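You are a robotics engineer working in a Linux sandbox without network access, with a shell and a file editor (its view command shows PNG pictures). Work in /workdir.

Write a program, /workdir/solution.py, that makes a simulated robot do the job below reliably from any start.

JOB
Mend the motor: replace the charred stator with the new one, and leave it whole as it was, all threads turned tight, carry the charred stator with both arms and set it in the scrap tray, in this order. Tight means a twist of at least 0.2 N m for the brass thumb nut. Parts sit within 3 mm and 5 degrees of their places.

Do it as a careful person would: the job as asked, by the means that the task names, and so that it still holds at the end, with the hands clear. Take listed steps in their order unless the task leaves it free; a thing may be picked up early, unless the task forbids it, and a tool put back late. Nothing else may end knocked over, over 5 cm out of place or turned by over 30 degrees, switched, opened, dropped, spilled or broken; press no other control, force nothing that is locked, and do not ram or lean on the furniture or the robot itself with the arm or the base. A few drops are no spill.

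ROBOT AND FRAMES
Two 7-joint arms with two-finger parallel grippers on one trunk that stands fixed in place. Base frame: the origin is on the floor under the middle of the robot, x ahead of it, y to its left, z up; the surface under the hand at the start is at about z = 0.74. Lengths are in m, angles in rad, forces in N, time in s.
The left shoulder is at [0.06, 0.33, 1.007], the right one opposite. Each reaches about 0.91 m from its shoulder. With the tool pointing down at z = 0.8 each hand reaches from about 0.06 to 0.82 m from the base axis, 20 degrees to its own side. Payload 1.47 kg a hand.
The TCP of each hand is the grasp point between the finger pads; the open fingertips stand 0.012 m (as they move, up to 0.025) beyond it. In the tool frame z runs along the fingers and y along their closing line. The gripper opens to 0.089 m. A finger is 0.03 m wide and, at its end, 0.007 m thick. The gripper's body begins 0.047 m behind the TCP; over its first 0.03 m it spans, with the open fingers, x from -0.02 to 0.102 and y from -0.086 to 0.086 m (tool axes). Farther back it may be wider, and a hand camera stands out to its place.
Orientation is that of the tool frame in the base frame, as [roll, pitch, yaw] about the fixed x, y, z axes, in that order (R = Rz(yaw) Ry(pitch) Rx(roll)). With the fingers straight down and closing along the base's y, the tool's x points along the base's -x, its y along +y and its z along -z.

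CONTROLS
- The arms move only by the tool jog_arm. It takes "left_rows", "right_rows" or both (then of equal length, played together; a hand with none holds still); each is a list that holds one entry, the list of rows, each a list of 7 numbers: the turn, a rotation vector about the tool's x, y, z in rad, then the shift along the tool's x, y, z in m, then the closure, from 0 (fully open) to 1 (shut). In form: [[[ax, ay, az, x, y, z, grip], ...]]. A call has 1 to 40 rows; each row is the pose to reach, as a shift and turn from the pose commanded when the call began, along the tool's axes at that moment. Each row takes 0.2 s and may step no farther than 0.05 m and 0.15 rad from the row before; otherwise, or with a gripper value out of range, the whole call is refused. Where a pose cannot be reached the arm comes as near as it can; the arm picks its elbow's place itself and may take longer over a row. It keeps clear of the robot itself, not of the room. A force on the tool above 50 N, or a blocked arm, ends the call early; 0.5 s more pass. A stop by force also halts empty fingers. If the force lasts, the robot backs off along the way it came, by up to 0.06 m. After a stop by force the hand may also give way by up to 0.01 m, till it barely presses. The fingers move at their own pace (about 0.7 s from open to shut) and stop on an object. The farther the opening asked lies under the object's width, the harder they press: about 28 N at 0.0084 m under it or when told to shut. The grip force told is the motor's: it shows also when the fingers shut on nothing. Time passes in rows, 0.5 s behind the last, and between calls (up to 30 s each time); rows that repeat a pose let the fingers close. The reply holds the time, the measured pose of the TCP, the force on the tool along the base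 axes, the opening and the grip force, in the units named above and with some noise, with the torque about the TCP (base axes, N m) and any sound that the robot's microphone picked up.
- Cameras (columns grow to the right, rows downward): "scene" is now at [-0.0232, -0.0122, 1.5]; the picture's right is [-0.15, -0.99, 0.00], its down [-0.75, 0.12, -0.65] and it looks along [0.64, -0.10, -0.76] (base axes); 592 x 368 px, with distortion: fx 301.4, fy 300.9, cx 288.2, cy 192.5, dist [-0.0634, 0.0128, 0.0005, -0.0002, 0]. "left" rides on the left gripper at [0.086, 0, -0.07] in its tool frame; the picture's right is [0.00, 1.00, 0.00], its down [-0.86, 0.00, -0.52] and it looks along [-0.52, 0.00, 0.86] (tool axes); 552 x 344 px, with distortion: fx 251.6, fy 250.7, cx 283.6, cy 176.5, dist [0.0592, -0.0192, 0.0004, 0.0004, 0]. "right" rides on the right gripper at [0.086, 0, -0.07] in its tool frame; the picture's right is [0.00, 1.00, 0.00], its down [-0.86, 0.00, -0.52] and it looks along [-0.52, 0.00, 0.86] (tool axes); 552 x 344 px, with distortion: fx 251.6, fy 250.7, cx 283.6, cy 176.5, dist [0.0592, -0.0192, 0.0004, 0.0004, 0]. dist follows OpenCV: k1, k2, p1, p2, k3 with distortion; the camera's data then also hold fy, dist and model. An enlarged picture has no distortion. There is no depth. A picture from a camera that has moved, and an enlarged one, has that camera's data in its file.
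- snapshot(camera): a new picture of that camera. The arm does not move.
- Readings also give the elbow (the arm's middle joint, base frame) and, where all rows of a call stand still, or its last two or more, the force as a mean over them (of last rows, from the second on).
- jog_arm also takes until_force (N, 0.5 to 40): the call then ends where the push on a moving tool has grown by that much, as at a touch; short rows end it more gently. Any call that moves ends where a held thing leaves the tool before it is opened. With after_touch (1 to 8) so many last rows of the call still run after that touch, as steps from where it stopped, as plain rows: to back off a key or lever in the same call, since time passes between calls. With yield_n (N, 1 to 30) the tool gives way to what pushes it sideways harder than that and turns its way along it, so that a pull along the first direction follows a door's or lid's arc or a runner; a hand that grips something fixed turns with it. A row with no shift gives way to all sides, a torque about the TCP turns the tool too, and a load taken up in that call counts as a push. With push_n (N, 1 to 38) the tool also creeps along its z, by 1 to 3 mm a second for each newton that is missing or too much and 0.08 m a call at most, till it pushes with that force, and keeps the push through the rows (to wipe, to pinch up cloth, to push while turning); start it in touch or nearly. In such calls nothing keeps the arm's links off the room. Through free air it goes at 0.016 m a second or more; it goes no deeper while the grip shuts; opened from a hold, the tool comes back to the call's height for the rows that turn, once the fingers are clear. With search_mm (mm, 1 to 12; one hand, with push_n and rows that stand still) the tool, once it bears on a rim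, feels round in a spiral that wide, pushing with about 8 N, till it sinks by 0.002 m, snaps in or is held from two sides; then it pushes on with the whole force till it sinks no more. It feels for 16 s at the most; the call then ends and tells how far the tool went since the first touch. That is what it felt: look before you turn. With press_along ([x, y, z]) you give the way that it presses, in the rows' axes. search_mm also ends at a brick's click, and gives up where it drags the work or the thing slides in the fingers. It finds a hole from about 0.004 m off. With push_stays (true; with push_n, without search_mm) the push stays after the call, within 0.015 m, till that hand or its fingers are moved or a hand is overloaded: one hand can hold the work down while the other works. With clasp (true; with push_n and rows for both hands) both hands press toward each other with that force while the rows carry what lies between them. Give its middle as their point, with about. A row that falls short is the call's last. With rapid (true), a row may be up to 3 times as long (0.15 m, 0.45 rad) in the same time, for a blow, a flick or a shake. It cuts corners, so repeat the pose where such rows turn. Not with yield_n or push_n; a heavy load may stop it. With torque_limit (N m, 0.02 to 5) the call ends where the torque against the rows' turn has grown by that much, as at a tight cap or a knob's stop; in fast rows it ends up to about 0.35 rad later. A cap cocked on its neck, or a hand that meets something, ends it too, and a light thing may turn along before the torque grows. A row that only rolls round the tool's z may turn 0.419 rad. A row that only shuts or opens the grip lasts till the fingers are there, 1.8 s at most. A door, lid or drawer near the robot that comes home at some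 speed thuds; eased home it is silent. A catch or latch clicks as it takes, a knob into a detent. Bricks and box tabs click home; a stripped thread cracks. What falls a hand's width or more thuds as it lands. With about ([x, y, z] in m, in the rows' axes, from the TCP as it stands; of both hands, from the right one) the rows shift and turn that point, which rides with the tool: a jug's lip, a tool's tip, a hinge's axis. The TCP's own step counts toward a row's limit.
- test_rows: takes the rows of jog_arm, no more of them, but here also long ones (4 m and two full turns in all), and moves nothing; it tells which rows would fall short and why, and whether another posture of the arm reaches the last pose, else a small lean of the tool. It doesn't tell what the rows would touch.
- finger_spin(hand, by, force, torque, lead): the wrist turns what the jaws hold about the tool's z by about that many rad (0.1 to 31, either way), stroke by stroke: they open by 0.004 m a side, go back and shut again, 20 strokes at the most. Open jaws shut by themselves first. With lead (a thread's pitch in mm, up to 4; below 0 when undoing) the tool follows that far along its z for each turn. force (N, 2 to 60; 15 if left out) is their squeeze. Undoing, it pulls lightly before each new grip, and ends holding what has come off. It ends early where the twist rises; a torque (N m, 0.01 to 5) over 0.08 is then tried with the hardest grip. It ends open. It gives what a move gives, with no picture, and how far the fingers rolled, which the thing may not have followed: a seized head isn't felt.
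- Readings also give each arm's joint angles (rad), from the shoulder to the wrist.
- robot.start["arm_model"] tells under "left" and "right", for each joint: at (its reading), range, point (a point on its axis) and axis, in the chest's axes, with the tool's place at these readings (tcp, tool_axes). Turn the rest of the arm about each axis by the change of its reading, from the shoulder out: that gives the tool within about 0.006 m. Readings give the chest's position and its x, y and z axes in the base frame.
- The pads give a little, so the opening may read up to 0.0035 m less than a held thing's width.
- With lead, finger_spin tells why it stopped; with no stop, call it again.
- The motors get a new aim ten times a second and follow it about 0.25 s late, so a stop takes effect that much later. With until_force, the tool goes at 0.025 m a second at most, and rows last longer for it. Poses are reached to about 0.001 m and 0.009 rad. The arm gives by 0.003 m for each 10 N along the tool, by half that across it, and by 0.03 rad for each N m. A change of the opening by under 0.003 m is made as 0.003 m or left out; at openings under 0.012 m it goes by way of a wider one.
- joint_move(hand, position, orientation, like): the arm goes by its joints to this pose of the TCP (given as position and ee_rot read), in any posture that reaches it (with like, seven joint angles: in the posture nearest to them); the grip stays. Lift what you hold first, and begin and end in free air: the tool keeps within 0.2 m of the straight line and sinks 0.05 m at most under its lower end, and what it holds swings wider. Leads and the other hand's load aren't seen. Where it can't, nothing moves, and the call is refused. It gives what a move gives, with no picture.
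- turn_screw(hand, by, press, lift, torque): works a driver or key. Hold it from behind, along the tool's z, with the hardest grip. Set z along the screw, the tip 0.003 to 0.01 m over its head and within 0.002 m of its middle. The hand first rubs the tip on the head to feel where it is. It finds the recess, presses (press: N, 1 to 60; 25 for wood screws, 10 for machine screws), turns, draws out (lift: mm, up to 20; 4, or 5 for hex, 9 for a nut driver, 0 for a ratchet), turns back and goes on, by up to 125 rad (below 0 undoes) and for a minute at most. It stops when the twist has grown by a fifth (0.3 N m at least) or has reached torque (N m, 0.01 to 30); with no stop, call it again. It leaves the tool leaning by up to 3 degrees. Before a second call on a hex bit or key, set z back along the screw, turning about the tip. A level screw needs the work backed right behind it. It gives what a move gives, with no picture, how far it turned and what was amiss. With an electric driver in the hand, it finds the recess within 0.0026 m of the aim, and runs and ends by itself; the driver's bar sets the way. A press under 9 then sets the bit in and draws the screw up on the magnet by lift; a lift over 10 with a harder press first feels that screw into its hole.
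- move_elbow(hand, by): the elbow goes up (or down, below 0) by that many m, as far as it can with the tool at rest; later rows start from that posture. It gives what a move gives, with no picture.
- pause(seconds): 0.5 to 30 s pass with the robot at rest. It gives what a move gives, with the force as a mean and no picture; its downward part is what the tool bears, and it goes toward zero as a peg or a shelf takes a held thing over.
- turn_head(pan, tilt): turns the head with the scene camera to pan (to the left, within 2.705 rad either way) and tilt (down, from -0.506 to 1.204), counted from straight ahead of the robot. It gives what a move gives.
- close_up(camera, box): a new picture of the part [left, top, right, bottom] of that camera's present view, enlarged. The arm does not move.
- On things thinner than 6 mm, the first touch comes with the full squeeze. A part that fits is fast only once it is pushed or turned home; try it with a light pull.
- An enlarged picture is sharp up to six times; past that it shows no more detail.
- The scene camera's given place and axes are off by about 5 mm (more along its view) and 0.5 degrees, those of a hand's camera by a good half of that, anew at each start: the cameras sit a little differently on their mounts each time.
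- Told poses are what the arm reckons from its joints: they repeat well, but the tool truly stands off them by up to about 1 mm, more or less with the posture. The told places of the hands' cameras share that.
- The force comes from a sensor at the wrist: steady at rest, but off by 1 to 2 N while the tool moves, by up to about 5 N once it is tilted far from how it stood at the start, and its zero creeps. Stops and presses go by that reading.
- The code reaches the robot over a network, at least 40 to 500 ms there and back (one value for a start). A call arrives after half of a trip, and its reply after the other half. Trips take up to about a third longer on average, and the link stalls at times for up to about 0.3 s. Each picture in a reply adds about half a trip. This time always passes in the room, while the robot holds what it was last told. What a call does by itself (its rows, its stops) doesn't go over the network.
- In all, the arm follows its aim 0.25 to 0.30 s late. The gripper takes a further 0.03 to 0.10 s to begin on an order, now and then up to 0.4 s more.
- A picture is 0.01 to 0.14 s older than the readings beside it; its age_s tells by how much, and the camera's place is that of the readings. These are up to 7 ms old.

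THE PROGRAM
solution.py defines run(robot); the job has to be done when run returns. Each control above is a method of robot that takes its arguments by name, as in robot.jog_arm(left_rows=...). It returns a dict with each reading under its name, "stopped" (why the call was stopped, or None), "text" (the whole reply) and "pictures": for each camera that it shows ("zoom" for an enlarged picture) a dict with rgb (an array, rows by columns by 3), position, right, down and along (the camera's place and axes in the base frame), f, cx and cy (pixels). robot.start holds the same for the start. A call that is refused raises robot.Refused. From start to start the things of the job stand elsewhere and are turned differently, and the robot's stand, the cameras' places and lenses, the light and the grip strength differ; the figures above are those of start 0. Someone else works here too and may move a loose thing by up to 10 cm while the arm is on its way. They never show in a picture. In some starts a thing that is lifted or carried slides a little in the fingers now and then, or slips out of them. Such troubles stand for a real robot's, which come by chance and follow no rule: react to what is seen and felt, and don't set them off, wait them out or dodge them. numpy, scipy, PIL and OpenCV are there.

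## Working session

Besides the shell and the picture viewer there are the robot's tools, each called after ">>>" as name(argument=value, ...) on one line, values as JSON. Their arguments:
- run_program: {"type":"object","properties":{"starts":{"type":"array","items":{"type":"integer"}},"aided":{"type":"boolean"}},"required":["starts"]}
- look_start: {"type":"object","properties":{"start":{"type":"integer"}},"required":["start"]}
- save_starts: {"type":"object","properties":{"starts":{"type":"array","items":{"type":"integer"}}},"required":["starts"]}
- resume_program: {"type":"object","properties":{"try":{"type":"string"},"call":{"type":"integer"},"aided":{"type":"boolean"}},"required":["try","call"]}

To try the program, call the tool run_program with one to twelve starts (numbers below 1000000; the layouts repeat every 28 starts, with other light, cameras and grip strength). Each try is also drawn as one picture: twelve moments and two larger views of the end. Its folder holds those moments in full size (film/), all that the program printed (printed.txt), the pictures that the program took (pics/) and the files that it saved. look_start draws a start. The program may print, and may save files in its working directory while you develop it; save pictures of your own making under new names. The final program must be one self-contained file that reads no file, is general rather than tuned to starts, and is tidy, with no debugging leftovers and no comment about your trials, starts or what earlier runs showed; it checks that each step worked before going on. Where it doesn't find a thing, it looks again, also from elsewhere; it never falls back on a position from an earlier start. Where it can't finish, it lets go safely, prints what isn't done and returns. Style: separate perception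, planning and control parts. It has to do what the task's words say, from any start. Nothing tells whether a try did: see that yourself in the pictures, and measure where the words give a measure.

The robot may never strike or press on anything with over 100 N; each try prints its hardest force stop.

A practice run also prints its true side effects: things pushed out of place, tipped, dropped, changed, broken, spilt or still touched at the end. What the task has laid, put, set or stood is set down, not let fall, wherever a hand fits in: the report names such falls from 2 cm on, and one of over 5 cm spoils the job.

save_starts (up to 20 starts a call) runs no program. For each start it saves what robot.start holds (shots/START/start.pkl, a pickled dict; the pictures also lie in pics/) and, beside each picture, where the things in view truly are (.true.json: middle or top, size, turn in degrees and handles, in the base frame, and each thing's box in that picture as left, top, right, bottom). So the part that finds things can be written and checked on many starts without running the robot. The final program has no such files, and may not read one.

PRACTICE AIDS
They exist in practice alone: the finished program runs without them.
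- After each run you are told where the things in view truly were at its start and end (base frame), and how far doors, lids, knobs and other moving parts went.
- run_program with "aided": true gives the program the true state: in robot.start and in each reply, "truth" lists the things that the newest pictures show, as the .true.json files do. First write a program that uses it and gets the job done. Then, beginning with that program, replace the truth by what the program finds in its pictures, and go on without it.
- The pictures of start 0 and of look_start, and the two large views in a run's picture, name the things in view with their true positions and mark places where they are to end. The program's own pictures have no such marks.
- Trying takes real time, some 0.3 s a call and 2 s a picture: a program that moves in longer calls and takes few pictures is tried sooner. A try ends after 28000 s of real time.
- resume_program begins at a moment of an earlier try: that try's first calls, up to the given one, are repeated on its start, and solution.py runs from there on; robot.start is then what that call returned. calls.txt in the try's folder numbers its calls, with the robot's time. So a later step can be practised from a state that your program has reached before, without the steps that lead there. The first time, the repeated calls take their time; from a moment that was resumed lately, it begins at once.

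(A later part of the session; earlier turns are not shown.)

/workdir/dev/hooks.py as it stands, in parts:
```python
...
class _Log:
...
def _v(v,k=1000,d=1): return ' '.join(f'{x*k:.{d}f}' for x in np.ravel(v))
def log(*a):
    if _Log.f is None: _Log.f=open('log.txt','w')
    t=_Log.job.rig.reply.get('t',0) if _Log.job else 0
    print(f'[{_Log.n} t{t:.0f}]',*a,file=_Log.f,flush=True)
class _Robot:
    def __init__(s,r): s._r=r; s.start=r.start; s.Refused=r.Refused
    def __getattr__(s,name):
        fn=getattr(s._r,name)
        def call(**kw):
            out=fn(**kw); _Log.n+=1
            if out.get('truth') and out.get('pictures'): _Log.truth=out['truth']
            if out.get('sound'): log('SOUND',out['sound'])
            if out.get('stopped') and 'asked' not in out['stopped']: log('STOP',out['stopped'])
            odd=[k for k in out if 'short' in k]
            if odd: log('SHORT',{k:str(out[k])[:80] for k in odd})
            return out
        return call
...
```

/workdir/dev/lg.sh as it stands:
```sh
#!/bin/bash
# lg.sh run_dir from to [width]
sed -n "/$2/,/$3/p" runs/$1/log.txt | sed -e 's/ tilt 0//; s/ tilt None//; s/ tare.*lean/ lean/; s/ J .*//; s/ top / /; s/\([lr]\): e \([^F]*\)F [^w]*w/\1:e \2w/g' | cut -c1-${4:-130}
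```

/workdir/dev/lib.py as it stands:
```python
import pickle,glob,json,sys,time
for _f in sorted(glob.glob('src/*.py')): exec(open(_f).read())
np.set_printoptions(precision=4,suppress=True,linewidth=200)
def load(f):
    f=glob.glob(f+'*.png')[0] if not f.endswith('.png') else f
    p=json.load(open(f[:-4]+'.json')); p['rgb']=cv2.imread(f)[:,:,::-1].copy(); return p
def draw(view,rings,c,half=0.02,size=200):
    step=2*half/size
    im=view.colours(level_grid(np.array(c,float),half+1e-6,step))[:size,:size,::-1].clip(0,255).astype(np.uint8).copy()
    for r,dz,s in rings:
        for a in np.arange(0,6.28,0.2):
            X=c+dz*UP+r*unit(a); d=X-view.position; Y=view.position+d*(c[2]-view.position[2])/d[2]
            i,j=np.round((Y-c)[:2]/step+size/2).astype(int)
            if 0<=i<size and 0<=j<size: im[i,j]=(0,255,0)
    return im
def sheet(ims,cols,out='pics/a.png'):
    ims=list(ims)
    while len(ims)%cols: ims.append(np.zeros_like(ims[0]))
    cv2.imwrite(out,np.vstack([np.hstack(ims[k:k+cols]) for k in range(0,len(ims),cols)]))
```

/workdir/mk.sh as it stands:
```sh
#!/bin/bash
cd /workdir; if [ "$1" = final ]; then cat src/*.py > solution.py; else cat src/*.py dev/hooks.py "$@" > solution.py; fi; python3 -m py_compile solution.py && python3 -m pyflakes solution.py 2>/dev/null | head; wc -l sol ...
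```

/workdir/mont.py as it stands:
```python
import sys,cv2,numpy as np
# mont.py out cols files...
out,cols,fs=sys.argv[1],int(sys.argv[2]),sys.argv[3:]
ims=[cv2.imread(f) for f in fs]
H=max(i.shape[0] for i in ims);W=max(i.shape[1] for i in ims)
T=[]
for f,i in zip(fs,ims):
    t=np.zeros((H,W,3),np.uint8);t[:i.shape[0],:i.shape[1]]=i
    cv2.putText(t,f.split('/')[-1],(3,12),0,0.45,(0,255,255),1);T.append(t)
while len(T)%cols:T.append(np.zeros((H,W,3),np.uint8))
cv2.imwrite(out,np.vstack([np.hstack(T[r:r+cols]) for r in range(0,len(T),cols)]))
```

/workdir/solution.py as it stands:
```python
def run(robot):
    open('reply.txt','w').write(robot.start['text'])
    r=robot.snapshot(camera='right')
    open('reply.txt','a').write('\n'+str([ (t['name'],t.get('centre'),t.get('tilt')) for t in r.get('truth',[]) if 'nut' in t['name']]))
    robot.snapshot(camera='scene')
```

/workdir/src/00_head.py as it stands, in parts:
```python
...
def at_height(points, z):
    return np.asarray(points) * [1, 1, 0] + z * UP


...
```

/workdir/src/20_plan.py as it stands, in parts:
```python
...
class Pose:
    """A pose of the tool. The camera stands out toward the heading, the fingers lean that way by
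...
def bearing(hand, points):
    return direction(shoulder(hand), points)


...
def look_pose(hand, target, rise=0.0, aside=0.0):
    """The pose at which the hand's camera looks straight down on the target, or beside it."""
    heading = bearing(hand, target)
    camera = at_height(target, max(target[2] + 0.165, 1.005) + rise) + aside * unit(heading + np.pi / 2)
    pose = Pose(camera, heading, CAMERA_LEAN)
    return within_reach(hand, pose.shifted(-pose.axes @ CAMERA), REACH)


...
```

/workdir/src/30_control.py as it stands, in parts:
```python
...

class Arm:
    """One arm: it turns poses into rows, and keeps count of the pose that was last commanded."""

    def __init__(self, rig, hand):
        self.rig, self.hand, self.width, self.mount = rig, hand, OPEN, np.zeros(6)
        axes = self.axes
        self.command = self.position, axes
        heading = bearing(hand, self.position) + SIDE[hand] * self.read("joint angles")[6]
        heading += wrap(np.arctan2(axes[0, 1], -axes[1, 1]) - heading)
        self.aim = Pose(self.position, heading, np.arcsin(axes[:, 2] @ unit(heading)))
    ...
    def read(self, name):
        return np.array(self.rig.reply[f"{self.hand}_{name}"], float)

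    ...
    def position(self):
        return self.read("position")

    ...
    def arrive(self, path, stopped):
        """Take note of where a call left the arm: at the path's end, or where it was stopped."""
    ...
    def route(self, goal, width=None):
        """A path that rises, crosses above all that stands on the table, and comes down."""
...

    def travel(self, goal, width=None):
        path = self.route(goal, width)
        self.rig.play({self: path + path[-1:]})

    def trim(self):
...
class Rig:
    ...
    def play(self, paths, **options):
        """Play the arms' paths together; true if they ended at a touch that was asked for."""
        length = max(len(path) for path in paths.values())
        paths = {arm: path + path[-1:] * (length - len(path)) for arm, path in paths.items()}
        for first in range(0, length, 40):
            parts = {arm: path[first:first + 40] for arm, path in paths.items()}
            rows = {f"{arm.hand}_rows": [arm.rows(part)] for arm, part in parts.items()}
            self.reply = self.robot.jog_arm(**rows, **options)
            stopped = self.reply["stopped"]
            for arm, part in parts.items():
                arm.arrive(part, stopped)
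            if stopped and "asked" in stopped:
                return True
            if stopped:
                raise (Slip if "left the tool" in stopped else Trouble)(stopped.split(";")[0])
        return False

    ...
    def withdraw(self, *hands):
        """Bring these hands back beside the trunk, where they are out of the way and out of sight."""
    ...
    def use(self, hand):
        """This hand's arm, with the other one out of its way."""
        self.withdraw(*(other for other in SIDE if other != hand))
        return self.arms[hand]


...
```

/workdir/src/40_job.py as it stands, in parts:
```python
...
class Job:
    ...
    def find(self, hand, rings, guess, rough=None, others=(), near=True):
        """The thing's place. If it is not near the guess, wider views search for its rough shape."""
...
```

```bash
cd /workdir && dev/lg.sh 022_start10 "fit the cover" "END$" 135 | head -32;  dev/lg.sh 022_start10 "take off nut 1" "fit the new" 110 | grep -E "stereo|take |comes"; grep -a triad runs/022_*/log.txt | cut -c10-190
```

```text
[483 t898] ===== fit the cover
[488 t911] stereo l SHAFT_END 700.5 -178.4 866.6 off -0.0 0.9 1.6 ~new stato d -0.5 0.6 z0.805 yaw -109.0 | sha0.79 sha0.81
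[492 t912] triad 700.5 -178.4 866.6 -0.0016 -0.0037233316882514245 ['-0.0039 r88.0', '-0.0014 r88.1', '-0.0021 r88.3'] stu0.72 stu0.74 
[496 t919] stereo l COVER 702.3 204.8 780.9 off -0.5 0.2 0.9 ~maroon to d -0.7 0.8 z0.762 yaw -63.0 | cov0.87 cov0.91
[507 t932] take 702.3 204.8 780.0 h -0.19 F -0.1 -0.0 0.2 l:e 0.3 0.0 0.0 w 44.4 g 26 lean 0.55
[509 t935] weigh 3.4 702.3 204.8 792.0 h -0.19 F 0.5 0.0 -3.4 l:e 0.7 -0.2 -0.7 w 44.4 g 26
[510 t937] lift  702.3 204.8 821.0 h -0.19 F 0.6 -0.0 -2.8 l:e 0.2 -0.6 -0.2 w 44.4 g 26
[511 t941] carry  700.5 -178.4 913.0 h -0.67 F 0.7 0.1 -3.1 l:e -1.5 -1.1 -2.7 w 44.4 g 26
[515 t944] triad 700.1 -178.3 881.0 0.0028 0.007674498532589197 ['0.0065 r88.4', None, '0.0033 r88.3'] hol0.96 cov0.72 hol0.93 hol0.89 
[518 t956] lower 857.0 False 700.9 -178.5 857.0 h -0.68 F 0.1 -0.0 -2.7 l:e -0.2 0.3 0.0 w 44.0 g 24
[519 t958] lower 842.0 True 700.9 -178.5 848.1 h -0.68 F 0.6 -0.2 -1.5 l:e 0.8 0.1 0.0 w 44.0 g 24
[523 t963] lower 842.0 True 700.9 -178.5 848.0 h -0.67 F 0.7 0.1 -2.2 l:e -0.0 0.3 -0.0 w 44.0 g 25
[526 t966] lower 842.0 True 700.9 -178.5 848.1 h -0.70 F 0.5 0.4 -1.9 l:e 0.3 0.0 0.0 w 44.0 g 24
[529 t970] lower 842.0 True 700.9 -178.5 848.3 h -0.66 F 0.2 0.3 -2.1 l:e -0.1 -0.5 -0.0 w 43.5 g 24
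[535 t976] lower 842.0 True 700.9 -178.5 848.2 h -0.71 F 0.9 -0.5 -2.0 l:e -0.0 -0.3 -0.0 w 43.5 g 25
[541 t982] lower 842.0 True 700.9 -178.5 848.4 h -0.64 F 0.7 -0.1 -1.8 l:e 0.3 0.4 -0.0 w 43.5 g 24
[547 t988] lower 842.0 True 700.9 -178.5 848.0 h -0.72 F 1.4 0.9 -2.0 l:e 0.2 0.2 -0.0 w 43.5 g 25
[553 t994] lower 842.0 True 700.9 -178.5 848.1 h -0.63 F 0.5 -0.2 -2.1 l:e 0.4 -0.1 -0.0 w 43.5 g 24
[556 t998] lower 842.0 True 700.9 -178.5 847.0 h -0.73 F 1.1 0.6 -3.2 l:e 0.4 0.9 0.0 w 43.5 g 24
[562 t1004] lower 842.0 True 700.9 -178.5 847.9 h -0.62 F 0.2 0.1 -1.6 l:e 0.3 0.6 -0.0 w 43.5 g 24
[568 t1010] lower 842.0 True 700.9 -178.5 846.9 h -0.75 F 0.8 -0.6 -2.1 l:e 0.3 -0.5 0.0 w 43.5 g 23
[574 t1016] lower 842.0 True 701.9 -178.5 849.5 h -0.68 F -1.5 -0.9 -3.7 l:e -0.2 0.2 -0.0 w 43.5 g 24
[579 t1021] lower 842.0 True 701.4 -177.6 848.2 h -0.68 F -0.5 -1.0 -2.7 l:e -0.2 -0.0 -0.0 w 43.5 g 24
[585 t1028] lower 842.0 True 700.4 -177.6 848.6 h -0.68 F 0.3 0.4 -1.8 l:e 0.1 -0.2 -0.0 w 43.5 g 24
[588 t1031] lower 842.0 True 699.9 -178.5 848.4 h -0.68 F 0.0 0.6 -1.3 l:e -0.0 -0.1 -0.0 w 43.5 g 24
[594 t1037] lower 842.0 True 700.4 -179.3 848.4 h -0.68 F 1.3 0.1 -1.8 l:e -0.1 0.0 -0.0 w 43.5 g 24
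[600 t1043] lower 842.0 True 701.4 -179.3 850.8 h -0.68 F 0.1 0.9 -3.2 l:e 0.1 0.3 -0.1 w 43.5 g 24
[601 t1044] lower 650.8 True 701.4 -179.3 850.0 h -0.68 F -0.3 1.0 -3.5 l:e 0.1 0.3 0.0 w 43.5 g 24
[603 t1052] END
[60 t103] ===== take off nut 1
[65 t114] stereo r NUT 791.7 -179.9 826.8 off -1.2 -0.6 1.8 ~brass thu d -1.3 0.1 z0.811 yaw -90.0 | nut0.76 n
[75 t128] take 791.7 -179.9 825.0 h -0.70 F 2.3 0.5 -0.2 r:e 0.4 0.2 -0.3 w 24.8 g 26 lean 0.35
[182 t340] comes_free 1.0 792.2 -181.2 836.8 h 1.10 F -0.3 0.7 -1.2 r:e 0.0 -0.4 1.1 w 24.8 g 26
[191 t357] stereo r NUT 574.2 -70.5 769.8 off -0.7 -1.3 1.8 ~brass thu d -0.8 -0.5 z0.754 yaw -18.0 | nut0.85 
[191 t357] ===== take off nut 2
[195 t361] stereo r NUT 661.2 -104.6 826.4 off -1.4 -2.5 1.4 ~brass thu d -0.8 -0.6 z0.811 yaw -91.0 | nut0.70
[202 t376] take 661.2 -104.6 825.0 h -2.04 F 0.7 -0.2 0.0 r:e 0.3 0.1 0.0 w 24.8 g 26 lean 0.00
[239 t445] comes_free 1.0 661.4 -103.8 836.6 h 2.76 F 0.2 -0.1 -0.7 r:e -0.4 0.2 -0.4 w 23.9 g 26
[248 t464] stereo r NUT 540.0 -109.4 769.8 off 0.1 -0.2 1.8 ~brass thu d -1.0 -0.4 z0.754 yaw 171.0 | nut0.86 
[248 t464] ===== take off nut 3
[252 t470] stereo r NUT 659.6 -256.0 826.4 off -1.3 -0.6 1.4 ~brass thu d -0.4 0.0 z0.811 yaw -90.0 | nut0.75 
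[259 t484] take 659.6 -256.0 825.0 h -2.28 F 0.0 -0.0 0.0 r:e -0.0 -0.4 0.3 w 23.9 g 26 lean 0.00
[296 t553] comes_free 1.0 660.5 -255.8 836.6 h 2.52 F 0.1 -0.1 -0.4 r:e 0.4 -0.2 0.4 w 24.8 g 26
[305 t572] stereo r NUT 564.5 -155.8 770.3 off -0.4 -1.5 2.3 ~brass thu d -0.5 -0.8 z0.754 yaw -168.0 | nut0.8
[305 t572] ===== take off the cover
[312 t586] stereo l SHAFT_END 704.0 -179.9 866.7 off -0.9 -0.7 1.7 ~top ball  d -1.0 0.1 z0.804 yaw -90.0 | sh
[322 t599] take 704.0 -179.9 829.0 h -0.67 F 0.0 0.1 0.1 l:e -0.5 -0.2 -0.3 w 44.4 g 26 lean 0.60
[329 t617] ===== take off the bearing
[334 t628] stereo r SHAFT_END 704.0 -180.7 866.5 off 0.0 -0.8 1.5 ~maroon mo d -1.0 0.3 z0.775 yaw -90.0 | sha
[344 t641] take 704.0 -180.7 810.0 h 0.23 F -0.2 0.0 0.8 r:e -0.7 0.4 0.4 w 34.0 g 26 lean 0.00
[354 t662] stereo r BEARING 539.3 -200.4 752.0 off 0.3 0.3 1.0 ~top ball  d -0.7 -0.4 z0.745 yaw -63.0 | bea0.
[354 t662] ===== take out the charred stator
[358 t667] stereo r SHAFT_END 704.0 -180.7 866.5 off -0.1 -0.0 1.5 ~maroon mo d -1.0 0.3 z0.775 yaw -90.0 | sh
[369 t689] take 704.0 -180.7 865.0 h 1.83 F 1.9 0.2 0.3 l:e 1.0 0.0 0.3 w 14.8 g 26 r:e 0.5 -0.3 -0.6 w 14.8 g
start0/log.txt:[367 t789] triad 603.3 -81.1 866.7 0.0105 0.007027109853727693 ['-0.0035 r87.3', '0.0048 r88.3', '-0.0084 r88.5'] stu0.75 stu0.71 stu0.68
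start0/log.txt:[390 t827] triad 603.8 -82.3 881.0 0.0208 0.016917903376555094 ['-0.0039 r89.0', '-0.0043 r87.7', '0.0063 r88.6'] hol0.92 cov0.62 hol0.89 hol0.91 hol0.79 hol0.88
start10/log.txt:[492 t912] triad 700.5 -178.4 866.6 -0.0016 -0.0037233316882514245 ['-0.0039 r88.0', '-0.0014 r88.1', '-0.0021 r88.3'] stu0.72 stu0.74 stu0.70
start10/log.txt:[515 t944] triad 700.1 -178.3 881.0 0.0028 0.007674498532589197 ['0.0065 r88.4', None, '0.0033 r88.3'] hol0.96 cov0.72 hol0.93 hol0.89 hol0.00 hol0.93
start14/log.txt:[472 t1037] triad 652.1 -31.2 866.4 -0.0201 -0.021570725302207182 ['-0.0015 r87.9', '-0.0044 r87.8', '-0.0008 r87.6'] stu0.74 stu0.74 stu0.72
start14/log.txt:[495 t1076] triad 652.1 -32.0 881.0 -0.0112 -0.011738504861757558 ['-0.0063 r88.8', None, '0.0052 r87.9'] hol0.95 cov0.65 hol0.87 hol0.88 hol0.15 hol0.86
start3/log.txt:[468 t1026] triad 705.1 -130.2 866.7 0.0134 0.01899464808853791 ['0.0075 r88.1', '0.0038 r88.1', '0.0056 r87.9'] stu0.70 stu0.71 stu0.72
start3/log.txt:[491 t1064] triad 705.1 -129.9 881.0 0.0288 0.03520319270752704 ['0.0036 r88.2', None, '0.0092 r87.7'] hol0.97 cov0.78 hol0.86 hol0.85 hol0.00 hol0.86
start5/log.txt:[450 t1023] triad 655.3 -80.7 866.1 0.0089 0.019706440116911896 ['0.0148 r87.7', '0.0108 r88.6', '0.0066 r87.8'] stu0.71 stu0.72 stu0.72
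start5/log.txt:[470 t1062] triad 655.4 -81.3 881.0 0.0548 0.053406682752658564 ['-0.0014 r87.5', '-0.0038 r87.5', '0.0012 r87.4'] hol0.93 cov0.71 hol0.86 hol0.85 hol0.82 hol0.86
start7/log.txt:[487 t888] triad 702.9 -31.0 867.2 0.0120 -0.004406556775279947 ['-0.0094 r88.0', '-0.0164 r88.5', '-0.0169 r87.8'] stu0.71 stu0.70 stu0.75
start7/log.txt:[508 t917] triad 702.7 -31.7 881.0 0.0128 0.007422440489526404 ['-0.0090 r88.3', None, '-0.0017 r88.1'] hol0.94 cov0.72 hol0.87 hol0.88 hol0.16 hol0.86
```

```bash
cd /workdir && ls runs/022_start10/pics/*.png | tail -9 | tr '\n' ' '; ls runs/022_start10/film | tr '\n' ' '; ls runs/022_start10/pics/*.png | tail -8 | xargs python3 mont.py /tmp/m.png 3;  python3 -c "
import cv2; im=cv2.imread('/tmp/m.png'); cv2.imwrite('/tmp/m.png',cv2.resize(im,None,fx=.8,fy=.8,interpolation=cv2.INTER_AREA))"
```

```text
runs/022_start10/pics/539_zoom.png runs/022_start10/pics/541_zoom.png runs/022_start10/pics/543_zoom.png runs/022_start10/pics/544_zoom.png runs/022_start10/pics/545_zoom.png runs/022_start10/pics/547_zoom.png runs/022_start10/pics/550_zoom.png runs/022_start10/pics/551_left.png runs/022_start10/pics/569_left.png 00_0s.png 01_34s.png 02_70s.png 03_114s.png 04_166s.png 05_234s.png 06_374s.png 07_515s.png 08_673s.png 09_787s.png 10_919s.png 11_1052s.png 
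```

View /tmp/m.png

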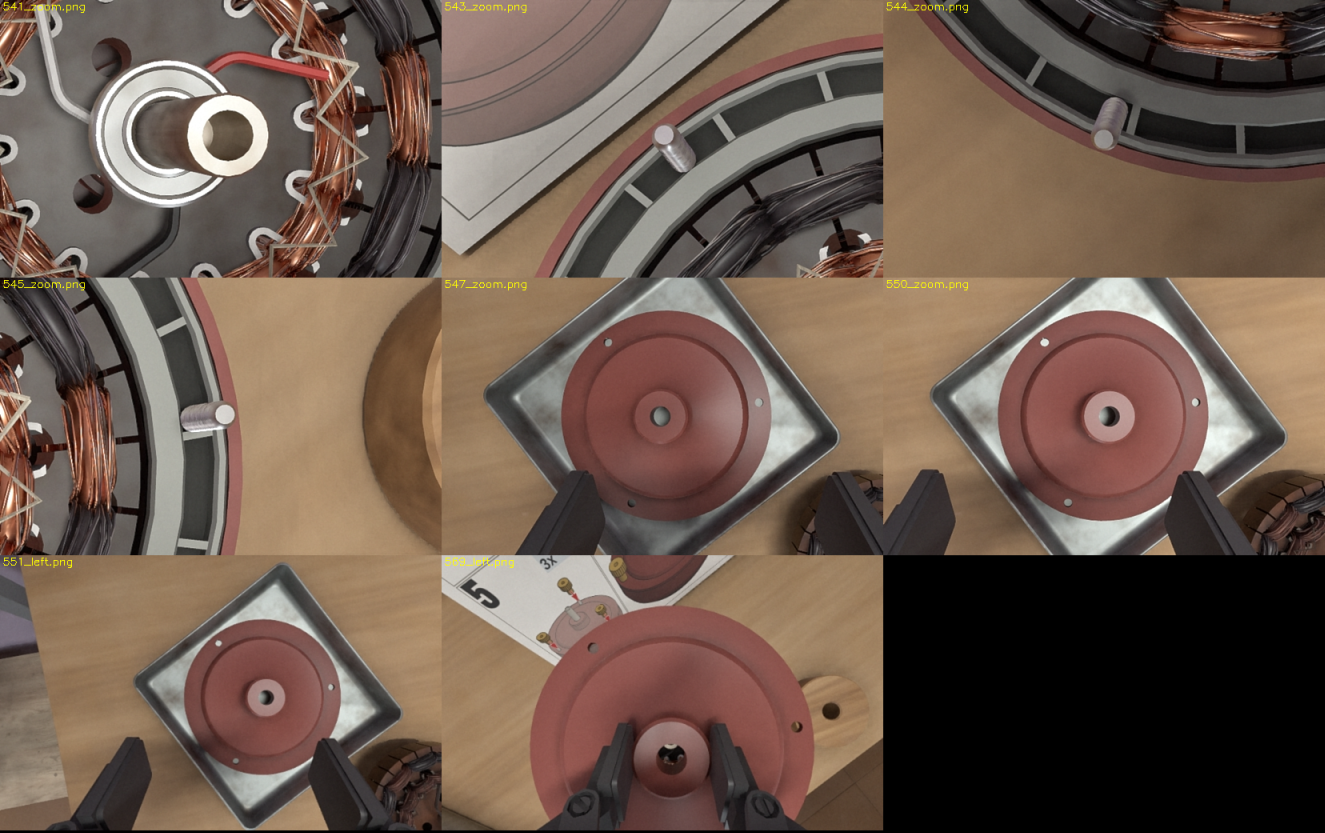

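```bash
cd /workdir && for s in 0 3 5 7 10 14; do echo -n "$s: "; (dev/lg.sh 022_start$s "take off the cover" "take off the bear" 200; dev/lg.sh 022_start$s "fit the cover" "tighten nut 1" 200 | head -12) | grep -E "\] (take|weigh|lift|carry|lower|stereo l SH)" | sed -e 's/.*stereo.* yaw \([-0-9.]*\).*/Y\1/; s/^[^]]*] \(..\).* h \([-0-9.]*\) .* w \([0-9.]*\) .*/\1(\2)\3/' | tr '\n' ' '; echo; done; echo; for s in 0 3 5 7 10 14; do echo -n "$s: "; (dev/lg.sh 022_start$s "take off the bear" "take out" 200; dev/lg.sh 022_start$s "fit the bear" "fit the cover" 200) | grep -E "\] (take|weigh|lift|carry|lower)" | sed -e 's/^[^]]*] \(..\).* h \([-0-9.]*\) .* w \([0-9.]*\) .*/\1(\2)\3/' | tr '\n' ' '; echo; done; dev/lg.sh 022_start7 "tighten nut 1" "tighten nut 3" 110 | awk '!/stroke/ || NR%4==0' | head -70
```

```text
0: Y-90.0 ta(-0.65)44.5 we(-0.65)44.5 li(-0.65)44.5 ca(-0.20)44.5 lo(-0.20)44.5 lo(-0.20)44.5 Y-102.0 ta(-0.20)44.5 we(-0.20)44.5 li(-0.20)44.5 ca(-0.65)44.5 lo(-0.66)44.5 lo(-0.66)44.5 lo(-0.66)44.5 
3: Y-89.0 ta(-0.62)44.9 we(-0.62)44.4 li(-0.62)44.4 ca(-0.24)44.4 lo(-0.24)44.4 lo(-0.24)44.4 Y-104.0 ta(-0.24)44.4 we(-0.24)44.4 li(-0.24)44.4 ca(-0.62)44.4 lo(-0.64)44.4 lo(-0.64)44.4 lo(-0.64)44.4 
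5: Y-89.0 ta(-0.60)44.8 we(-0.60)44.8 li(-0.60)44.8 ca(-0.03)44.8 lo(-0.03)44.8 lo(-0.03)44.8 Y-123.0 ta(-0.02)44.8 we(-0.02)44.8 li(-0.02)44.8 ca(-0.60)44.5 lo(-0.64)44.5 lo(-0.64)44.5 lo(-0.64)44.5 
7: Y-90.0 ta(-0.51)44.8 we(-0.51)44.8 li(-0.51)44.8 ca(-0.09)44.8 lo(-0.09)44.8 lo(-0.09)44.8 Y-101.0 ta(-0.10)44.8 we(-0.10)44.8 li(-0.10)44.8 ca(-0.51)44.8 lo(-0.52)44.8 lo(-0.52)44.8 lo(-0.52)44.8 
10: Y-90.0 ta(-0.67)44.4 we(-0.67)44.4 li(-0.67)44.4 ca(-0.19)44.4 lo(-0.19)44.4 lo(-0.19)44.4 Y-109.0 ta(-0.19)44.4 we(-0.19)44.4 li(-0.19)44.4 ca(-0.67)44.4 lo(-0.68)44.0 lo(-0.68)44.0 lo(-0.67)44.0 
14: Y-91.0 ta(-0.55)44.8 we(-0.55)44.8 li(-0.55)44.8 ca(-0.05)44.8 lo(-0.05)44.8 lo(-0.05)44.8 Y-114.0 ta(-0.06)44.8 we(-0.06)44.8 li(-0.06)44.8 ca(-0.55)44.8 lo(-0.56)44.8 lo(-0.56)44.8 lo(-0.56)44.8 

0: ta(0.43)34.7 li(0.43)34.7 ca(0.37)34.7 lo(0.37)34.7 lo(0.37)34.7 ta(0.52)34.7 ca(0.43)34.7 lo(0.43)34.7 lo(0.43)34.7 lo(0.43)34.7 lo(0.43)34.7 
3: ta(0.30)34.0 li(0.30)34.0 ca(0.78)34.0 lo(0.78)34.0 lo(0.78)34.0 ta(0.78)33.6 ca(0.30)33.6 lo(0.30)33.6 lo(0.30)33.6 lo(0.30)33.6 
5: ta(0.40)34.6 li(0.40)34.6 ca(0.92)34.6 lo(0.92)34.6 lo(0.92)34.6 ta(0.91)34.6 ca(0.40)34.6 lo(0.40)34.6 lo(0.40)34.6 lo(0.40)34.6 
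7: ta(0.43)34.8 li(0.43)34.8 ca(0.35)34.8 lo(0.35)34.8 lo(0.35)34.8 ta(0.35)34.8 ca(0.43)34.8 lo(0.43)34.8 lo(0.43)34.8 lo(0.43)34.8 lo(0.43)34.8 lo(0.43)34.8 lo(0.43)34.8 lo(0.43)34.8 
10: ta(0.23)34.0 li(0.23)34.0 ca(0.71)34.0 lo(0.71)34.0 lo(0.71)34.0 ta(0.86)34.4 ca(0.23)34.4 lo(0.23)34.4 lo(0.23)34.4 lo(0.23)34.4 
14: ta(0.47)34.7 li(0.47)34.7 ca(2.84)34.7 lo(2.84)34.7 lo(2.84)34.7 ta(2.84)34.7 ca(0.47)34.7 lo(0.47)34.7 lo(0.47)34.7 lo(0.47)34.7 
[522 t946] ===== fit and tighten nut 1
[527 t958] stereo r STUD 791.7 -31.6 811.7 off 0.8 -0.1 0.7 ~new stato d 86.7 -0.6 z0.805 yaw -101.0 | stu0.83
[531 t963] stereo r NUT 547.7 -31.6 768.2 off -0.3 -0.1 0.2 ~brass thu d -0.3 -0.6 z0.754 yaw -84.0 | nut0.88 
[540 t975] take 547.7 -31.6 768.0 h 0.55 F 0.1 0.0 0.0 r:e -0.2 -0.0 0.2 w 24.4 g 21 lean 0.65
[541 t980] carry  791.7 -31.6 847.0 h 1.24 F 0.4 0.4 -0.7 r:e 0.5 -0.5 0.1 w 24.4 g 21
[545 t985] lower 836.0 False 791.7 -31.6 836.0 h 1.24 F 0.5 -0.1 -0.4 r:e 0.5 -0.2 -0.1 w 24.4 g 22
[546 t987] lower 828.0 True 791.7 -31.6 831.4 h 1.24 F 0.2 0.1 -0.5 r:e 0.4 -0.1 -0.0 w 24.4 g 20
[547 t990] stroke 791.7 -31.6 830.2 h -0.46 F 0.2 1.7 2.2 r:e -0.6 -1.7 0.8 w 23.6 g 21 M -0.03
[567 t1031] stroke 792.4 -32.7 830.3 h -0.46 F -2.2 4.7 0.1 r:e -2.7 2.1 -0.6 w 24.0 g 21 M 0.02
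[574 t1043] comes_free 0.0 792.8 -32.6 830.0 h -0.46 F -1.1 3.8 0.3 r:e -1.2 -0.8 -0.2 w 24.0 g 21
[584 t1063] stroke 793.1 -33.4 829.5 h -0.46 F -1.6 3.8 0.9 r:e -1.5 -1.3 0.3 w 24.8 g 21 M 0.05
[604 t1104] stroke 793.7 -34.8 828.4 h -0.46 F -2.4 2.8 -0.0 r:e -2.1 0.1 0.4 w 23.6 g 21 M 0.02
[624 t1146] stroke 794.5 -36.0 827.3 h -0.46 F -2.3 5.6 -0.0 r:e -1.9 0.2 0.4 w 23.6 g 21 M 0.02
[644 t1188] stroke 795.3 -36.9 826.2 h -0.46 F -3.2 5.4 0.2 r:e -2.1 0.8 0.9 w 23.6 g 21 M 0.02
[664 t1230] stroke 795.9 -37.9 825.1 h -0.46 F 0.5 7.5 0.3 r:e -4.8 1.7 0.1 w 24.8 g 21 M 0.19
[684 t1270] stroke 796.2 -38.9 825.0 h -0.46 F 1.6 6.4 0.2 r:e -3.7 -0.6 0.6 w 24.8 g 21 M 0.20
[705 t1292] twist 0.171 796.3 -39.4 825.0 h -0.11 F -2.0 5.3 -0.1 r:e -4.1 -1.9 1.1 w 24.4 g 21
[736 t1330] twist 0.194 796.8 -40.6 825.0 h -0.11 F -0.6 3.8 0.1 r:e -2.7 -3.8 1.4 w 24.8 g 21
[767 t1367] twist 0.207 797.2 -41.8 825.0 h -0.11 F -0.8 3.9 -0.0 r:e -2.7 -3.2 1.2 w 24.8 g 21
[772 t1375] stroke 797.4 -42.2 825.0 h -0.46 F 0.4 7.8 -0.0 r:e -2.7 -4.1 1.6 w 24.4 g 20 M 0.30
[798 t1404] twist 0.214 797.6 -43.0 825.0 h -0.11 F -1.0 4.9 -0.2 r:e -3.3 -3.6 1.0 w 24.8 g 20
[808 t1421] stroke 797.7 -43.6 825.0 h -0.46 F -0.6 6.5 -0.3 r:e -2.7 -4.4 1.4 w 24.0 g 21 M 0.21
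[829 t1442] twist 0.211 797.8 -44.1 825.0 h -0.11 F -1.2 4.1 -0.4 r:e -3.1 -4.2 1.2 w 24.8 g 21
[860 t1480] twist 0.197 798.3 -45.3 825.0 h -0.11 F 0.2 5.1 -0.5 r:e -2.5 -4.8 1.2 w 24.8 g 20
[861 t1482] ===== fit and tighten nut 2
[866 t1494] stereo l STUD 677.2 47.0 803.9 off 6.6 -3.8 -7.1 ~maroon to d -32.8 80.0 z0.811 yaw -100.0 | stu0.
[870 t1499] stereo l SHAFT_END 708.2 -33.7 866.5 off 5.3 -2.7 1.5 ~new stato d -1.8 0.3 z0.805 yaw -110.0 | sh
[874 t1502] stereo l STUD 678.1 48.4 812.5 off 2.2 0.3 1.5 ~maroon to d -31.9 81.4 z0.811 yaw -100.0 | stu0.80
[878 t1508] stereo l NUT 562.8 -79.9 769.7 off 0.5 0.2 1.7 ~brass thu d -2.2 0.1 z0.754 yaw 144.0 | nut0.90 nu
[888 t1521] take 562.8 -79.9 768.0 h -0.68 F -0.2 0.1 0.7 l:e 0.5 0.3 0.7 w 24.0 g 21 lean 0.00
[889 t1526] carry  678.1 48.4 847.0 h 0.42 F -0.1 -0.0 -0.4 l:e -0.1 0.6 -0.1 w 24.0 g 21
[893 t1531] lower 836.0 True 678.1 48.4 838.1 h 0.42 F -0.2 -0.1 -0.4 l:e 0.2 -0.6 0.0 w 24.0 g 21
[899 t1536] lower 836.0 True 679.2 48.4 839.3 h 0.42 F 0.4 -0.1 0.6 l:e 0.2 0.1 0.0 w 24.0 g 21
[905 t1542] lower 836.0 True 678.7 49.4 839.3 h 0.42 F 0.2 -0.2 0.1 l:e -0.4 -0.5 -0.0 w 24.0 g 21
[911 t1548] lower 836.0 True 677.6 49.4 839.6 h 0.42 F 0.4 -0.2 0.2 l:e 0.3 -0.5 0.0 w 24.0 g 21
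[917 t1554] lower 836.0 True 677.0 48.4 837.6 h 0.42 F -0.2 -0.7 -0.8 l:e 0.3 -0.0 0.1 w 24.0 g 22
[923 t1560] lower 836.0 False 677.6 47.5 836.0 h 0.42 F -0.1 -0.2 -0.5 l:e 0.2 0.1 0.2 w 24.0 g 21
[924 t1561] lower 828.0 True 677.6 47.5 831.1 h 0.42 F 0.2 1.4 -3.0 l:e 0.0 0.2 0.0 w 24.0 g 21
[930 t1572] stroke 678.1 47.7 830.6 h -2.83 F 2.2 1.8 0.4 l:e 1.0 0.9 2.1 w 24.0 g 21 M 0.01
[937 t1583] comes_free 0.0 678.4 48.0 829.8 h -2.83 F 1.9 1.9 2.2 l:e 1.0 0.9 2.2 w 24.8 g 21
[947 t1601] stroke 678.5 48.4 828.3 h -2.83 F -1.7 2.3 0.2 l:e 0.4 0.2 -0.1 w 24.0 g 21 M 0.00
[967 t1637] stroke 678.5 48.5 825.3 h -2.83 F -3.5 1.5 0.9 l:e -0.8 -0.1 -0.5 w 23.6 g 21 M 0.23
[1003 t1678] twist 0.275 678.6 48.7 825.0 h -0.93 F -0.3 -0.3 0.5 l:e 0.1 0.1 -0.6 w 24.8 g 21
[1004 t1680] ===== fit and tighten nut 3
```

```bash
cd /workdir
python3 - <<'E'
p='src/30_control.py'; s=open(p).read()
s=s.replace('''class Arm:
    """One arm''','''class Short(Trouble):
    """An arm did not get as far as it was told to go."""


class Arm:
    """One arm''')
s=s.replace('''    def travel(self, goal, width=None):
        path = self.route(goal, width)
        self.rig.play({self: path + path[-1:]})
''','''    def go(self, goal, width=None):
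        path = self.route(goal, width)
        self.rig.play({self: path + path[-1:]})

    def travel(self, goal, width=None, plain=False):
        """Go to a pose. If the arm falls short, or ends up twisted where it should be plain, it is
        straightened and goes again."""
        try:
            self.go(goal, width)
            joints = self.read("joint angles")
            if not plain or (abs(joints[2]) < 1.6 and abs(joints[4]) < 2.2):
                return
        except Short:
            pass
        self.straighten()
        self.go(goal, width)

    def straighten(self):
        """Undo the twist that the arm's joints gather as they go. At this pose the upper arm stands
        upright, so the joints can turn against each other while the tool stays where it is."""
        robot, pose = self.rig.robot, Pose([0.53, 0.33 * SIDE[self.hand], 1.0], 0.0)
        try:
            self.go(pose)
        except Short:
            pass
        if np.abs(self.read("joint angles")[::2]).max() > 0.5:
            robot.move_elbow(hand=self.hand, by=0.3)
            self.rig.reply = robot.joint_move(hand=self.hand, position=pose.position.tolist(),
                                              orientation=[np.pi, 0.0, np.pi], like=[0, 0, 0, 1.8, 0, 1.3, 0])
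            self.aim, self.command = pose, (pose.position, pose.axes)
''')
s=s.replace('''            stopped = self.reply["stopped"]
            for arm, part in parts.items():
                arm.arrive(part, stopped)
''','''            stopped = self.reply["stopped"]
            short = [key for key in self.reply if "out of reach" in key]
            for arm, part in parts.items():
                arm.arrive(part, stopped or "".join(short))
            if short:
                raise Short(short[0].split(",")[0])
''')
s=s.replace('''        self.withdraw(*(other for other in SIDE if other != hand))
        return self.arms[hand]
''','''        self.withdraw(*(other for other in SIDE if other != hand))
        return self.arms[hand]
''')
open(p,'w').write(s)
p='dev/hooks.py'; s=open(p).read()
s=s.replace("""            odd=[k for k in out if 'short' in k]
            if odd: log('SHORT',{k:str(out[k])[:80] for k in odd})
""","""            odd=[l for l in out.get('text','').split('\\n') if 'short' in l or 'out of reach' in l]
            if odd: log('SHORT',[l[:10]+l[-130:] for l in odd],[k[:30] for k in out if 'reach' in k],_J())
            if name in ('move_elbow','joint_move'): log(name,kw['hand'][0],_v(out[kw['hand']+'_joint angles'],1,1),'at',_v(out[kw['hand']+'_position'],1000,0),f"dt {out['t']-_Log.job.rig.reply['t']:.1f}")
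""")
s=s.replace("class _Robot:","def _J(): return ' / '.join(_v(a.read('joint angles'),1,1) for a in _Log.job.rig.arms.values()) if _Log.job else ''\nclass _Robot:")
open(p,'w').write(s)
E
cat > dev/g2.py <<'E'
def ONLY(job,S):
    def f():
        rig=job.rig
        rig.withdraw(*SIDE); log('rest',_J())
        for hand in ('right','left'):
            arm=rig.arms[hand]; s=-SIDE[hand]
            def J(n): log(n,_v(arm.read('joint angles'),1,1),'e',_v(arm.position-arm.aim.position))
            for rep in range(2):
                arm.straighten(); J('straight')
                for t in ([0.65,-0.05*s,0.865],[0.5,-0.1*s,0.768],[0.44,-0.25*s,0.768],[0.5,0.2*s,0.768]):
                    t=np.array(t); b=bearing(hand,t)
                    for a in (-.04,.04): arm.travel(look_pose(hand,t,aside=a))
                    J(f'look {t[:2]}')
                    arm.travel(Pose(at_height(t,.92),b+.5*rep,.5*rep)); J('  pinch')
                    if rep==1 and t[0]<.6:
                        arm.travel(Pose([.7,-.1*s,.93],1.0*s,.5)); J('  far')
                rig.withdraw(hand); J('rest')
    return [('x',f)]
E
./mk.sh dev/g2.py
```

```text
1580 solution.py
```

>>> run_program(starts=[14], aided=true)

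```text
start 14: the program ran to its end; ended at 33 s after 13 calls; force stops 0; side effects: none; picture: runs/024_start14/film.png
truly, at the start (base frame, m): new stator middle [0.653, -0.239, 0.814], turned -89.0 degrees; maroon top cover middle [0.655, -0.03, 0.811], turned -90.0 degrees; brass thumb nut middle [0.743, -0.03, 0.811], turned -90.0 degrees; brass thumb nut middle [0.611, 0.046, 0.811], turned -90.0 degrees; brass thumb nut middle [0.611, -0.106, 0.811], turned -90.0 degrees; charred stator middle [0.655, -0.03, 0.805], turned -90.0 degrees; scrap top [0.732, 0.294, 0.744], turned -94.0 degrees; round stator block middle [0.653, -0.239, 0.755], turned -89.0 degrees; maroon motor housing middle [0.655, -0.03, 0.775], turned -90.0 degrees
truly, at the end (base frame, m): new stator middle [0.653, -0.239, 0.814], turned -89.0 degrees; maroon top cover middle [0.655, -0.03, 0.811], turned -90.0 degrees; brass thumb nut middle [0.743, -0.03, 0.811], turned -90.0 degrees; brass thumb nut middle [0.611, 0.046, 0.811], turned -90.0 degrees; brass thumb nut middle [0.611, -0.106, 0.811], turned -90.0 degrees; charred stator middle [0.655, -0.03, 0.805], turned -90.0 degrees; scrap top [0.732, 0.294, 0.744], turned -94.0 degrees; round stator block middle [0.645, -0.511, 0.755], turned -108.0 degrees; round stator block middle [0.653, -0.239, 0.755], turned -89.0 degrees; motor leaflet middle [0.879, -0.13, 0.873], turned -90.0 degrees; maroon motor housing middle [0.655, -0.03, 0.775], turned -90.0 degrees
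Could not x: row 1 steps farther than a row can; nothing moved.
Not done: x.
Could not clear the hands: row 1 steps farther than a row can; nothing moved.
```

```bash
cd /workdir; cut -c1-230 runs/024_start14/log.txt
```

```text
[0 t0] ===== x
[1 t3] rest 0.2 -1.0 -0.3 2.6 -0.3 1.5 -2.2 / 0.7 -1.2 -0.6 2.6 -0.5 1.7 -1.9
[3 t8] SHORT ['right handright hand out of reach, approached as far as the arm can: row 1'] ['right hand out of reach, appro'] 0.2 -1.0 -0.3 2.6 -0.3 1.5 -2.2 / 0.6 -0.0 -0.6 2.0 -0.0 1.2 0.0
[3 t8] move_elbow r 0.6 -0.0 -0.6 2.0 -0.0 1.2 0.0 at 530 -330 1000 dt 1.2
[4 t8] joint_move r -2.2 -1.6 0.9 1.8 1.4 2.2 2.2 at 530 -330 1000 dt 5.6
[4 t14] straight -2.2 -1.6 0.9 1.8 1.4 2.2 2.2 e 0.4 -0.2 -0.5
[6 t19] look [ 0.65 -0.05] -2.7 -1.6 1.2 1.6 1.0 1.9 1.4 e -137.4 -599.7 -0.3
[7 t21]   pinch -2.6 -1.5 1.2 2.1 1.3 1.8 1.1 e -240.0 -559.9 0.5
[9 t26] look [ 0.5 -0.1] -3.0 -1.5 1.3 0.7 1.1 2.0 1.9 e 163.9 -496.1 -0.2
[10 t29]   pinch -2.6 -1.3 1.4 1.7 1.3 1.7 1.5 e 60.0 -460.1 -0.2
[11 t29] SHORT ['right handright hand out of reach, approached as far as the arm can: row 9 (row 9: the arm is stretched; short by 0.024 m and 0.07 rad)'] ['right hand out of reach, appro'] 0.2 -1.0 -0.3 2.6 -0.3 1.5 -2.2 / -2.6 -
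[11 t32] END
```

```bash
cd /workdir && python3 - <<'E'
p='src/30_control.py'; s=open(p).read()
s=s.replace("orientation=[np.pi, 0.0, np.pi], like","orientation=[np.pi, 0.0, 0.0], like")
open(p,'w').write(s)
p='dev/hooks.py'; s=open(p).read()
s=s.replace("if odd: log('SHORT',[l[:10]+l[-130:] for l in odd],[k[:30] for k in out if 'reach' in k],_J())","if odd and name=='jog_arm': log('SHORT',[l[:6]+l[l.find(': row'):][:110] for l in odd],' / '.join(_v(out[h+'_joint angles'],1,1) for h in SIDE))")
open(p,'w').write(s)
E
python3 -c "
import sys; sys.path.insert(0,'dev')
from lib import *
print(Rotation.from_matrix(Pose([0,0,0],0).axes).as_euler('xyz'))"; ./mk.sh dev/g2.py
```

```text
[3.1416 0.     0.    ]
1580 solution.py
```

>>> run_program(starts=[14], aided=true)

```text
start 14: the program ran to its end; ended at 198 s after 67 calls; force stops 0; side effects: none; picture: runs/025_start14/film.png
truly, at the start (base frame, m): new stator middle [0.653, -0.239, 0.814], turned -89.0 degrees; maroon top cover middle [0.655, -0.03, 0.811], turned -90.0 degrees; brass thumb nut middle [0.743, -0.03, 0.811], turned -90.0 degrees; brass thumb nut middle [0.611, 0.046, 0.811], turned -90.0 degrees; brass thumb nut middle [0.611, -0.106, 0.811], turned -90.0 degrees; charred stator middle [0.655, -0.03, 0.805], turned -90.0 degrees; scrap top [0.732, 0.294, 0.744], turned -94.0 degrees; round stator block middle [0.653, -0.239, 0.755], turned -89.0 degrees; maroon motor housing middle [0.655, -0.03, 0.775], turned -90.0 degrees
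truly, at the end (base frame, m): new stator middle [0.653, -0.239, 0.814], turned -89.0 degrees; maroon top cover middle [0.655, -0.03, 0.811], turned -90.0 degrees; brass thumb nut middle [0.743, -0.03, 0.811], turned -90.0 degrees; brass thumb nut middle [0.611, 0.046, 0.811], turned -90.0 degrees; brass thumb nut middle [0.611, -0.106, 0.811], turned -90.0 degrees; charred stator middle [0.655, -0.03, 0.805], turned -90.0 degrees; scrap top [0.732, 0.294, 0.744], turned -94.0 degrees
The motor is mended and the charred stator is in the scrap tray.
```

```bash
cd /workdir; cut -c1-190 runs/025_start14/log.txt
```

```text
[0 t0] ===== x
[1 t3] rest 0.2 -1.0 -0.3 2.6 -0.3 1.5 -2.2 / 0.7 -1.2 -0.6 2.6 -0.5 1.7 -1.9
[3 t8] move_elbow r 0.6 -0.0 -0.6 2.0 -0.0 1.2 0.0 at 530 -330 1000 dt 1.2
[4 t8] joint_move r 0.6 -0.0 -0.6 2.0 -0.0 1.2 0.0 at 530 -330 1000 dt 3.0
[4 t11] straight 0.6 -0.0 -0.6 2.0 -0.0 1.2 0.0 e -0.4 0.0 -0.1
[6 t16] look [ 0.65 -0.05] 0.8 0.3 -0.3 2.1 0.1 0.3 0.0 e 0.3 0.3 -0.1
[7 t18]   pinch 0.6 0.7 -0.3 1.2 0.2 1.3 -0.1 e -0.7 0.1 0.3
[9 t23] look [ 0.5 -0.1] 0.6 -0.2 -0.0 2.7 -0.3 0.1 0.4 e -0.4 -0.2 -0.3
[10 t26]   pinch 0.7 0.1 -0.2 2.0 0.0 1.0 -0.0 e -0.1 0.0 -0.1
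[12 t31] look [ 0.44 -0.25] 0.3 -0.6 -0.1 3.0 -0.3 0.2 0.4 e -0.1 0.1 -0.4
[13 t34]   pinch 0.5 -0.2 -0.3 2.4 -0.1 1.0 0.1 e -0.1 -0.4 -0.5
[15 t40] look [0.5 0.2] 1.0 0.4 -0.1 1.9 -0.0 0.3 0.1 e 0.3 -0.1 0.3
[16 t43]   pinch 0.9 0.9 -0.0 0.8 0.0 1.4 -0.0 e 0.0 -0.1 0.0
[17 t49] rest 0.5 -1.1 -0.4 2.6 -0.4 1.6 -0.7 e -0.7 0.0 0.0
[19 t52] move_elbow r 0.5 -0.0 -0.5 2.0 -0.0 1.2 0.0 at 530 -330 999 dt 1.2
[20 t52] joint_move r 0.5 -0.0 -0.5 2.0 -0.0 1.2 0.0 at 530 -330 1000 dt 3.0
[20 t55] straight 0.5 -0.0 -0.5 2.0 -0.0 1.2 0.0 e -0.1 0.1 0.4
[22 t60] look [ 0.65 -0.05] 0.8 0.3 -0.3 2.1 0.1 0.3 0.0 e 0.1 -0.0 -0.4
[23 t62]   pinch 0.4 0.4 -0.0 1.8 0.5 0.6 -0.9 e -0.1 0.0 0.0
[25 t67] look [ 0.5 -0.1] 0.2 -0.2 0.3 2.7 -0.0 0.1 0.1 e -0.3 -0.3 0.6
[26 t70]   pinch 0.6 -0.1 -0.2 2.4 0.6 0.4 -1.1 e -0.2 0.0 -0.4
[27 t73]   far 0.5 0.5 -0.2 1.6 0.7 0.8 -1.2 e -0.3 -0.7 0.1
[29 t79] look [ 0.44 -0.25] 0.2 -0.6 0.2 3.0 0.1 0.2 0.1 e 0.0 0.3 0.1
[30 t82]   pinch 0.5 -0.5 -0.4 2.8 0.2 0.4 -0.8 e -0.6 -0.2 -0.2
[31 t85]   far 0.7 0.6 -0.5 1.6 0.8 0.8 -1.2 e -0.3 0.2 -0.4
[33 t91] look [0.5 0.2] 1.5 0.5 -0.6 1.9 0.6 0.3 -0.3 e 0.3 0.1 0.7
[34 t94]   pinch 1.1 0.5 -0.4 1.6 0.7 0.7 -1.0 e 0.0 0.1 0.7
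[35 t98]   far 0.7 0.6 -0.5 1.6 0.8 0.8 -1.2 e 0.1 -0.5 -0.4
[36 t103] rest 0.4 -1.1 -0.4 2.6 -0.4 1.6 -0.8 e -0.3 -0.1 0.2
[37 t108] straight -0.0 -0.0 0.0 2.0 0.0 1.2 -0.0 e 0.1 -0.2 0.2
[39 t113] look [0.65 0.05] 0.1 0.3 0.3 2.1 -0.1 0.3 0.0 e -0.0 -0.3 0.1
[40 t116]   pinch 0.3 0.7 0.3 1.2 -0.2 1.3 0.1 e -0.2 0.0 0.2
[42 t121] look [0.5 0.1] 0.4 -0.2 0.0 2.7 0.3 0.1 -0.4 e 0.2 -0.1 -0.4
[43 t123]   pinch 0.3 0.1 0.2 2.0 -0.0 1.0 0.0 e -0.3 -0.4 -0.2
[45 t128] look [0.44 0.25] 0.2 -0.6 -0.1 3.0 0.1 0.2 -0.2 e 0.1 -0.4 0.1
[46 t131]   pinch 0.1 -0.2 0.1 2.4 0.0 0.9 -0.0 e -0.5 -0.8 -0.5
[48 t138] look [ 0.5 -0.2] 0.4 0.4 0.4 1.9 -0.4 0.3 0.2 e -0.5 -0.9 0.8
[49 t140]   pinch 0.7 0.9 0.4 0.8 -0.3 1.4 0.1 e -0.5 -0.3 0.4
[50 t146] rest -0.0 -1.0 -0.2 2.6 -0.1 1.5 -1.0 e -0.5 0.1 -0.6
[51 t149] straight -0.0 -0.0 0.0 2.0 0.0 1.2 -0.0 e 0.1 -0.2 -0.4
[53 t155] look [0.65 0.05] 0.1 0.3 0.3 2.1 -0.1 0.3 0.0 e -0.2 -0.6 0.2
[54 t157]   pinch 0.5 0.4 0.0 1.8 -0.5 0.6 0.9 e -0.7 -0.5 0.0
[56 t162] look [0.5 0.1] 0.7 -0.2 -0.3 2.7 0.1 0.1 -0.2 e -0.3 0.2 0.5
[57 t165]   pinch 0.3 -0.1 0.3 2.4 -0.6 0.4 1.0 e -0.4 -0.7 0.4
[58 t168]   far -0.1 0.5 0.4 1.6 0.2 0.7 -0.9 e 0.0 -0.6 0.4
[60 t174] look [0.44 0.25] -0.1 -0.6 0.3 3.0 0.7 0.3 -0.6 e -0.1 0.4 -0.2
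[61 t176]   pinch -0.5 -0.7 0.9 2.8 0.5 0.4 0.3 e -0.5 -0.3 0.0
[62 t180]   far -0.4 0.7 0.9 1.6 -0.3 0.7 -0.6 e 0.1 -0.3 0.3
[64 t186] look [ 0.5 -0.2] 0.2 0.5 0.6 1.9 -0.6 0.3 0.3 e -0.5 -0.5 -0.1
[65 t189]   pinch 0.6 0.6 0.4 1.6 -0.7 0.7 1.0 e -0.8 -0.8 0.0
[66 t193]   far -0.4 0.7 0.9 1.6 -0.3 0.7 -0.6 e 0.2 -0.2 0.2
[67 t198] rest -0.9 -1.0 0.4 2.6 0.3 1.6 -1.7 e -0.4 -0.2 -0.7
[67 t198] END
```

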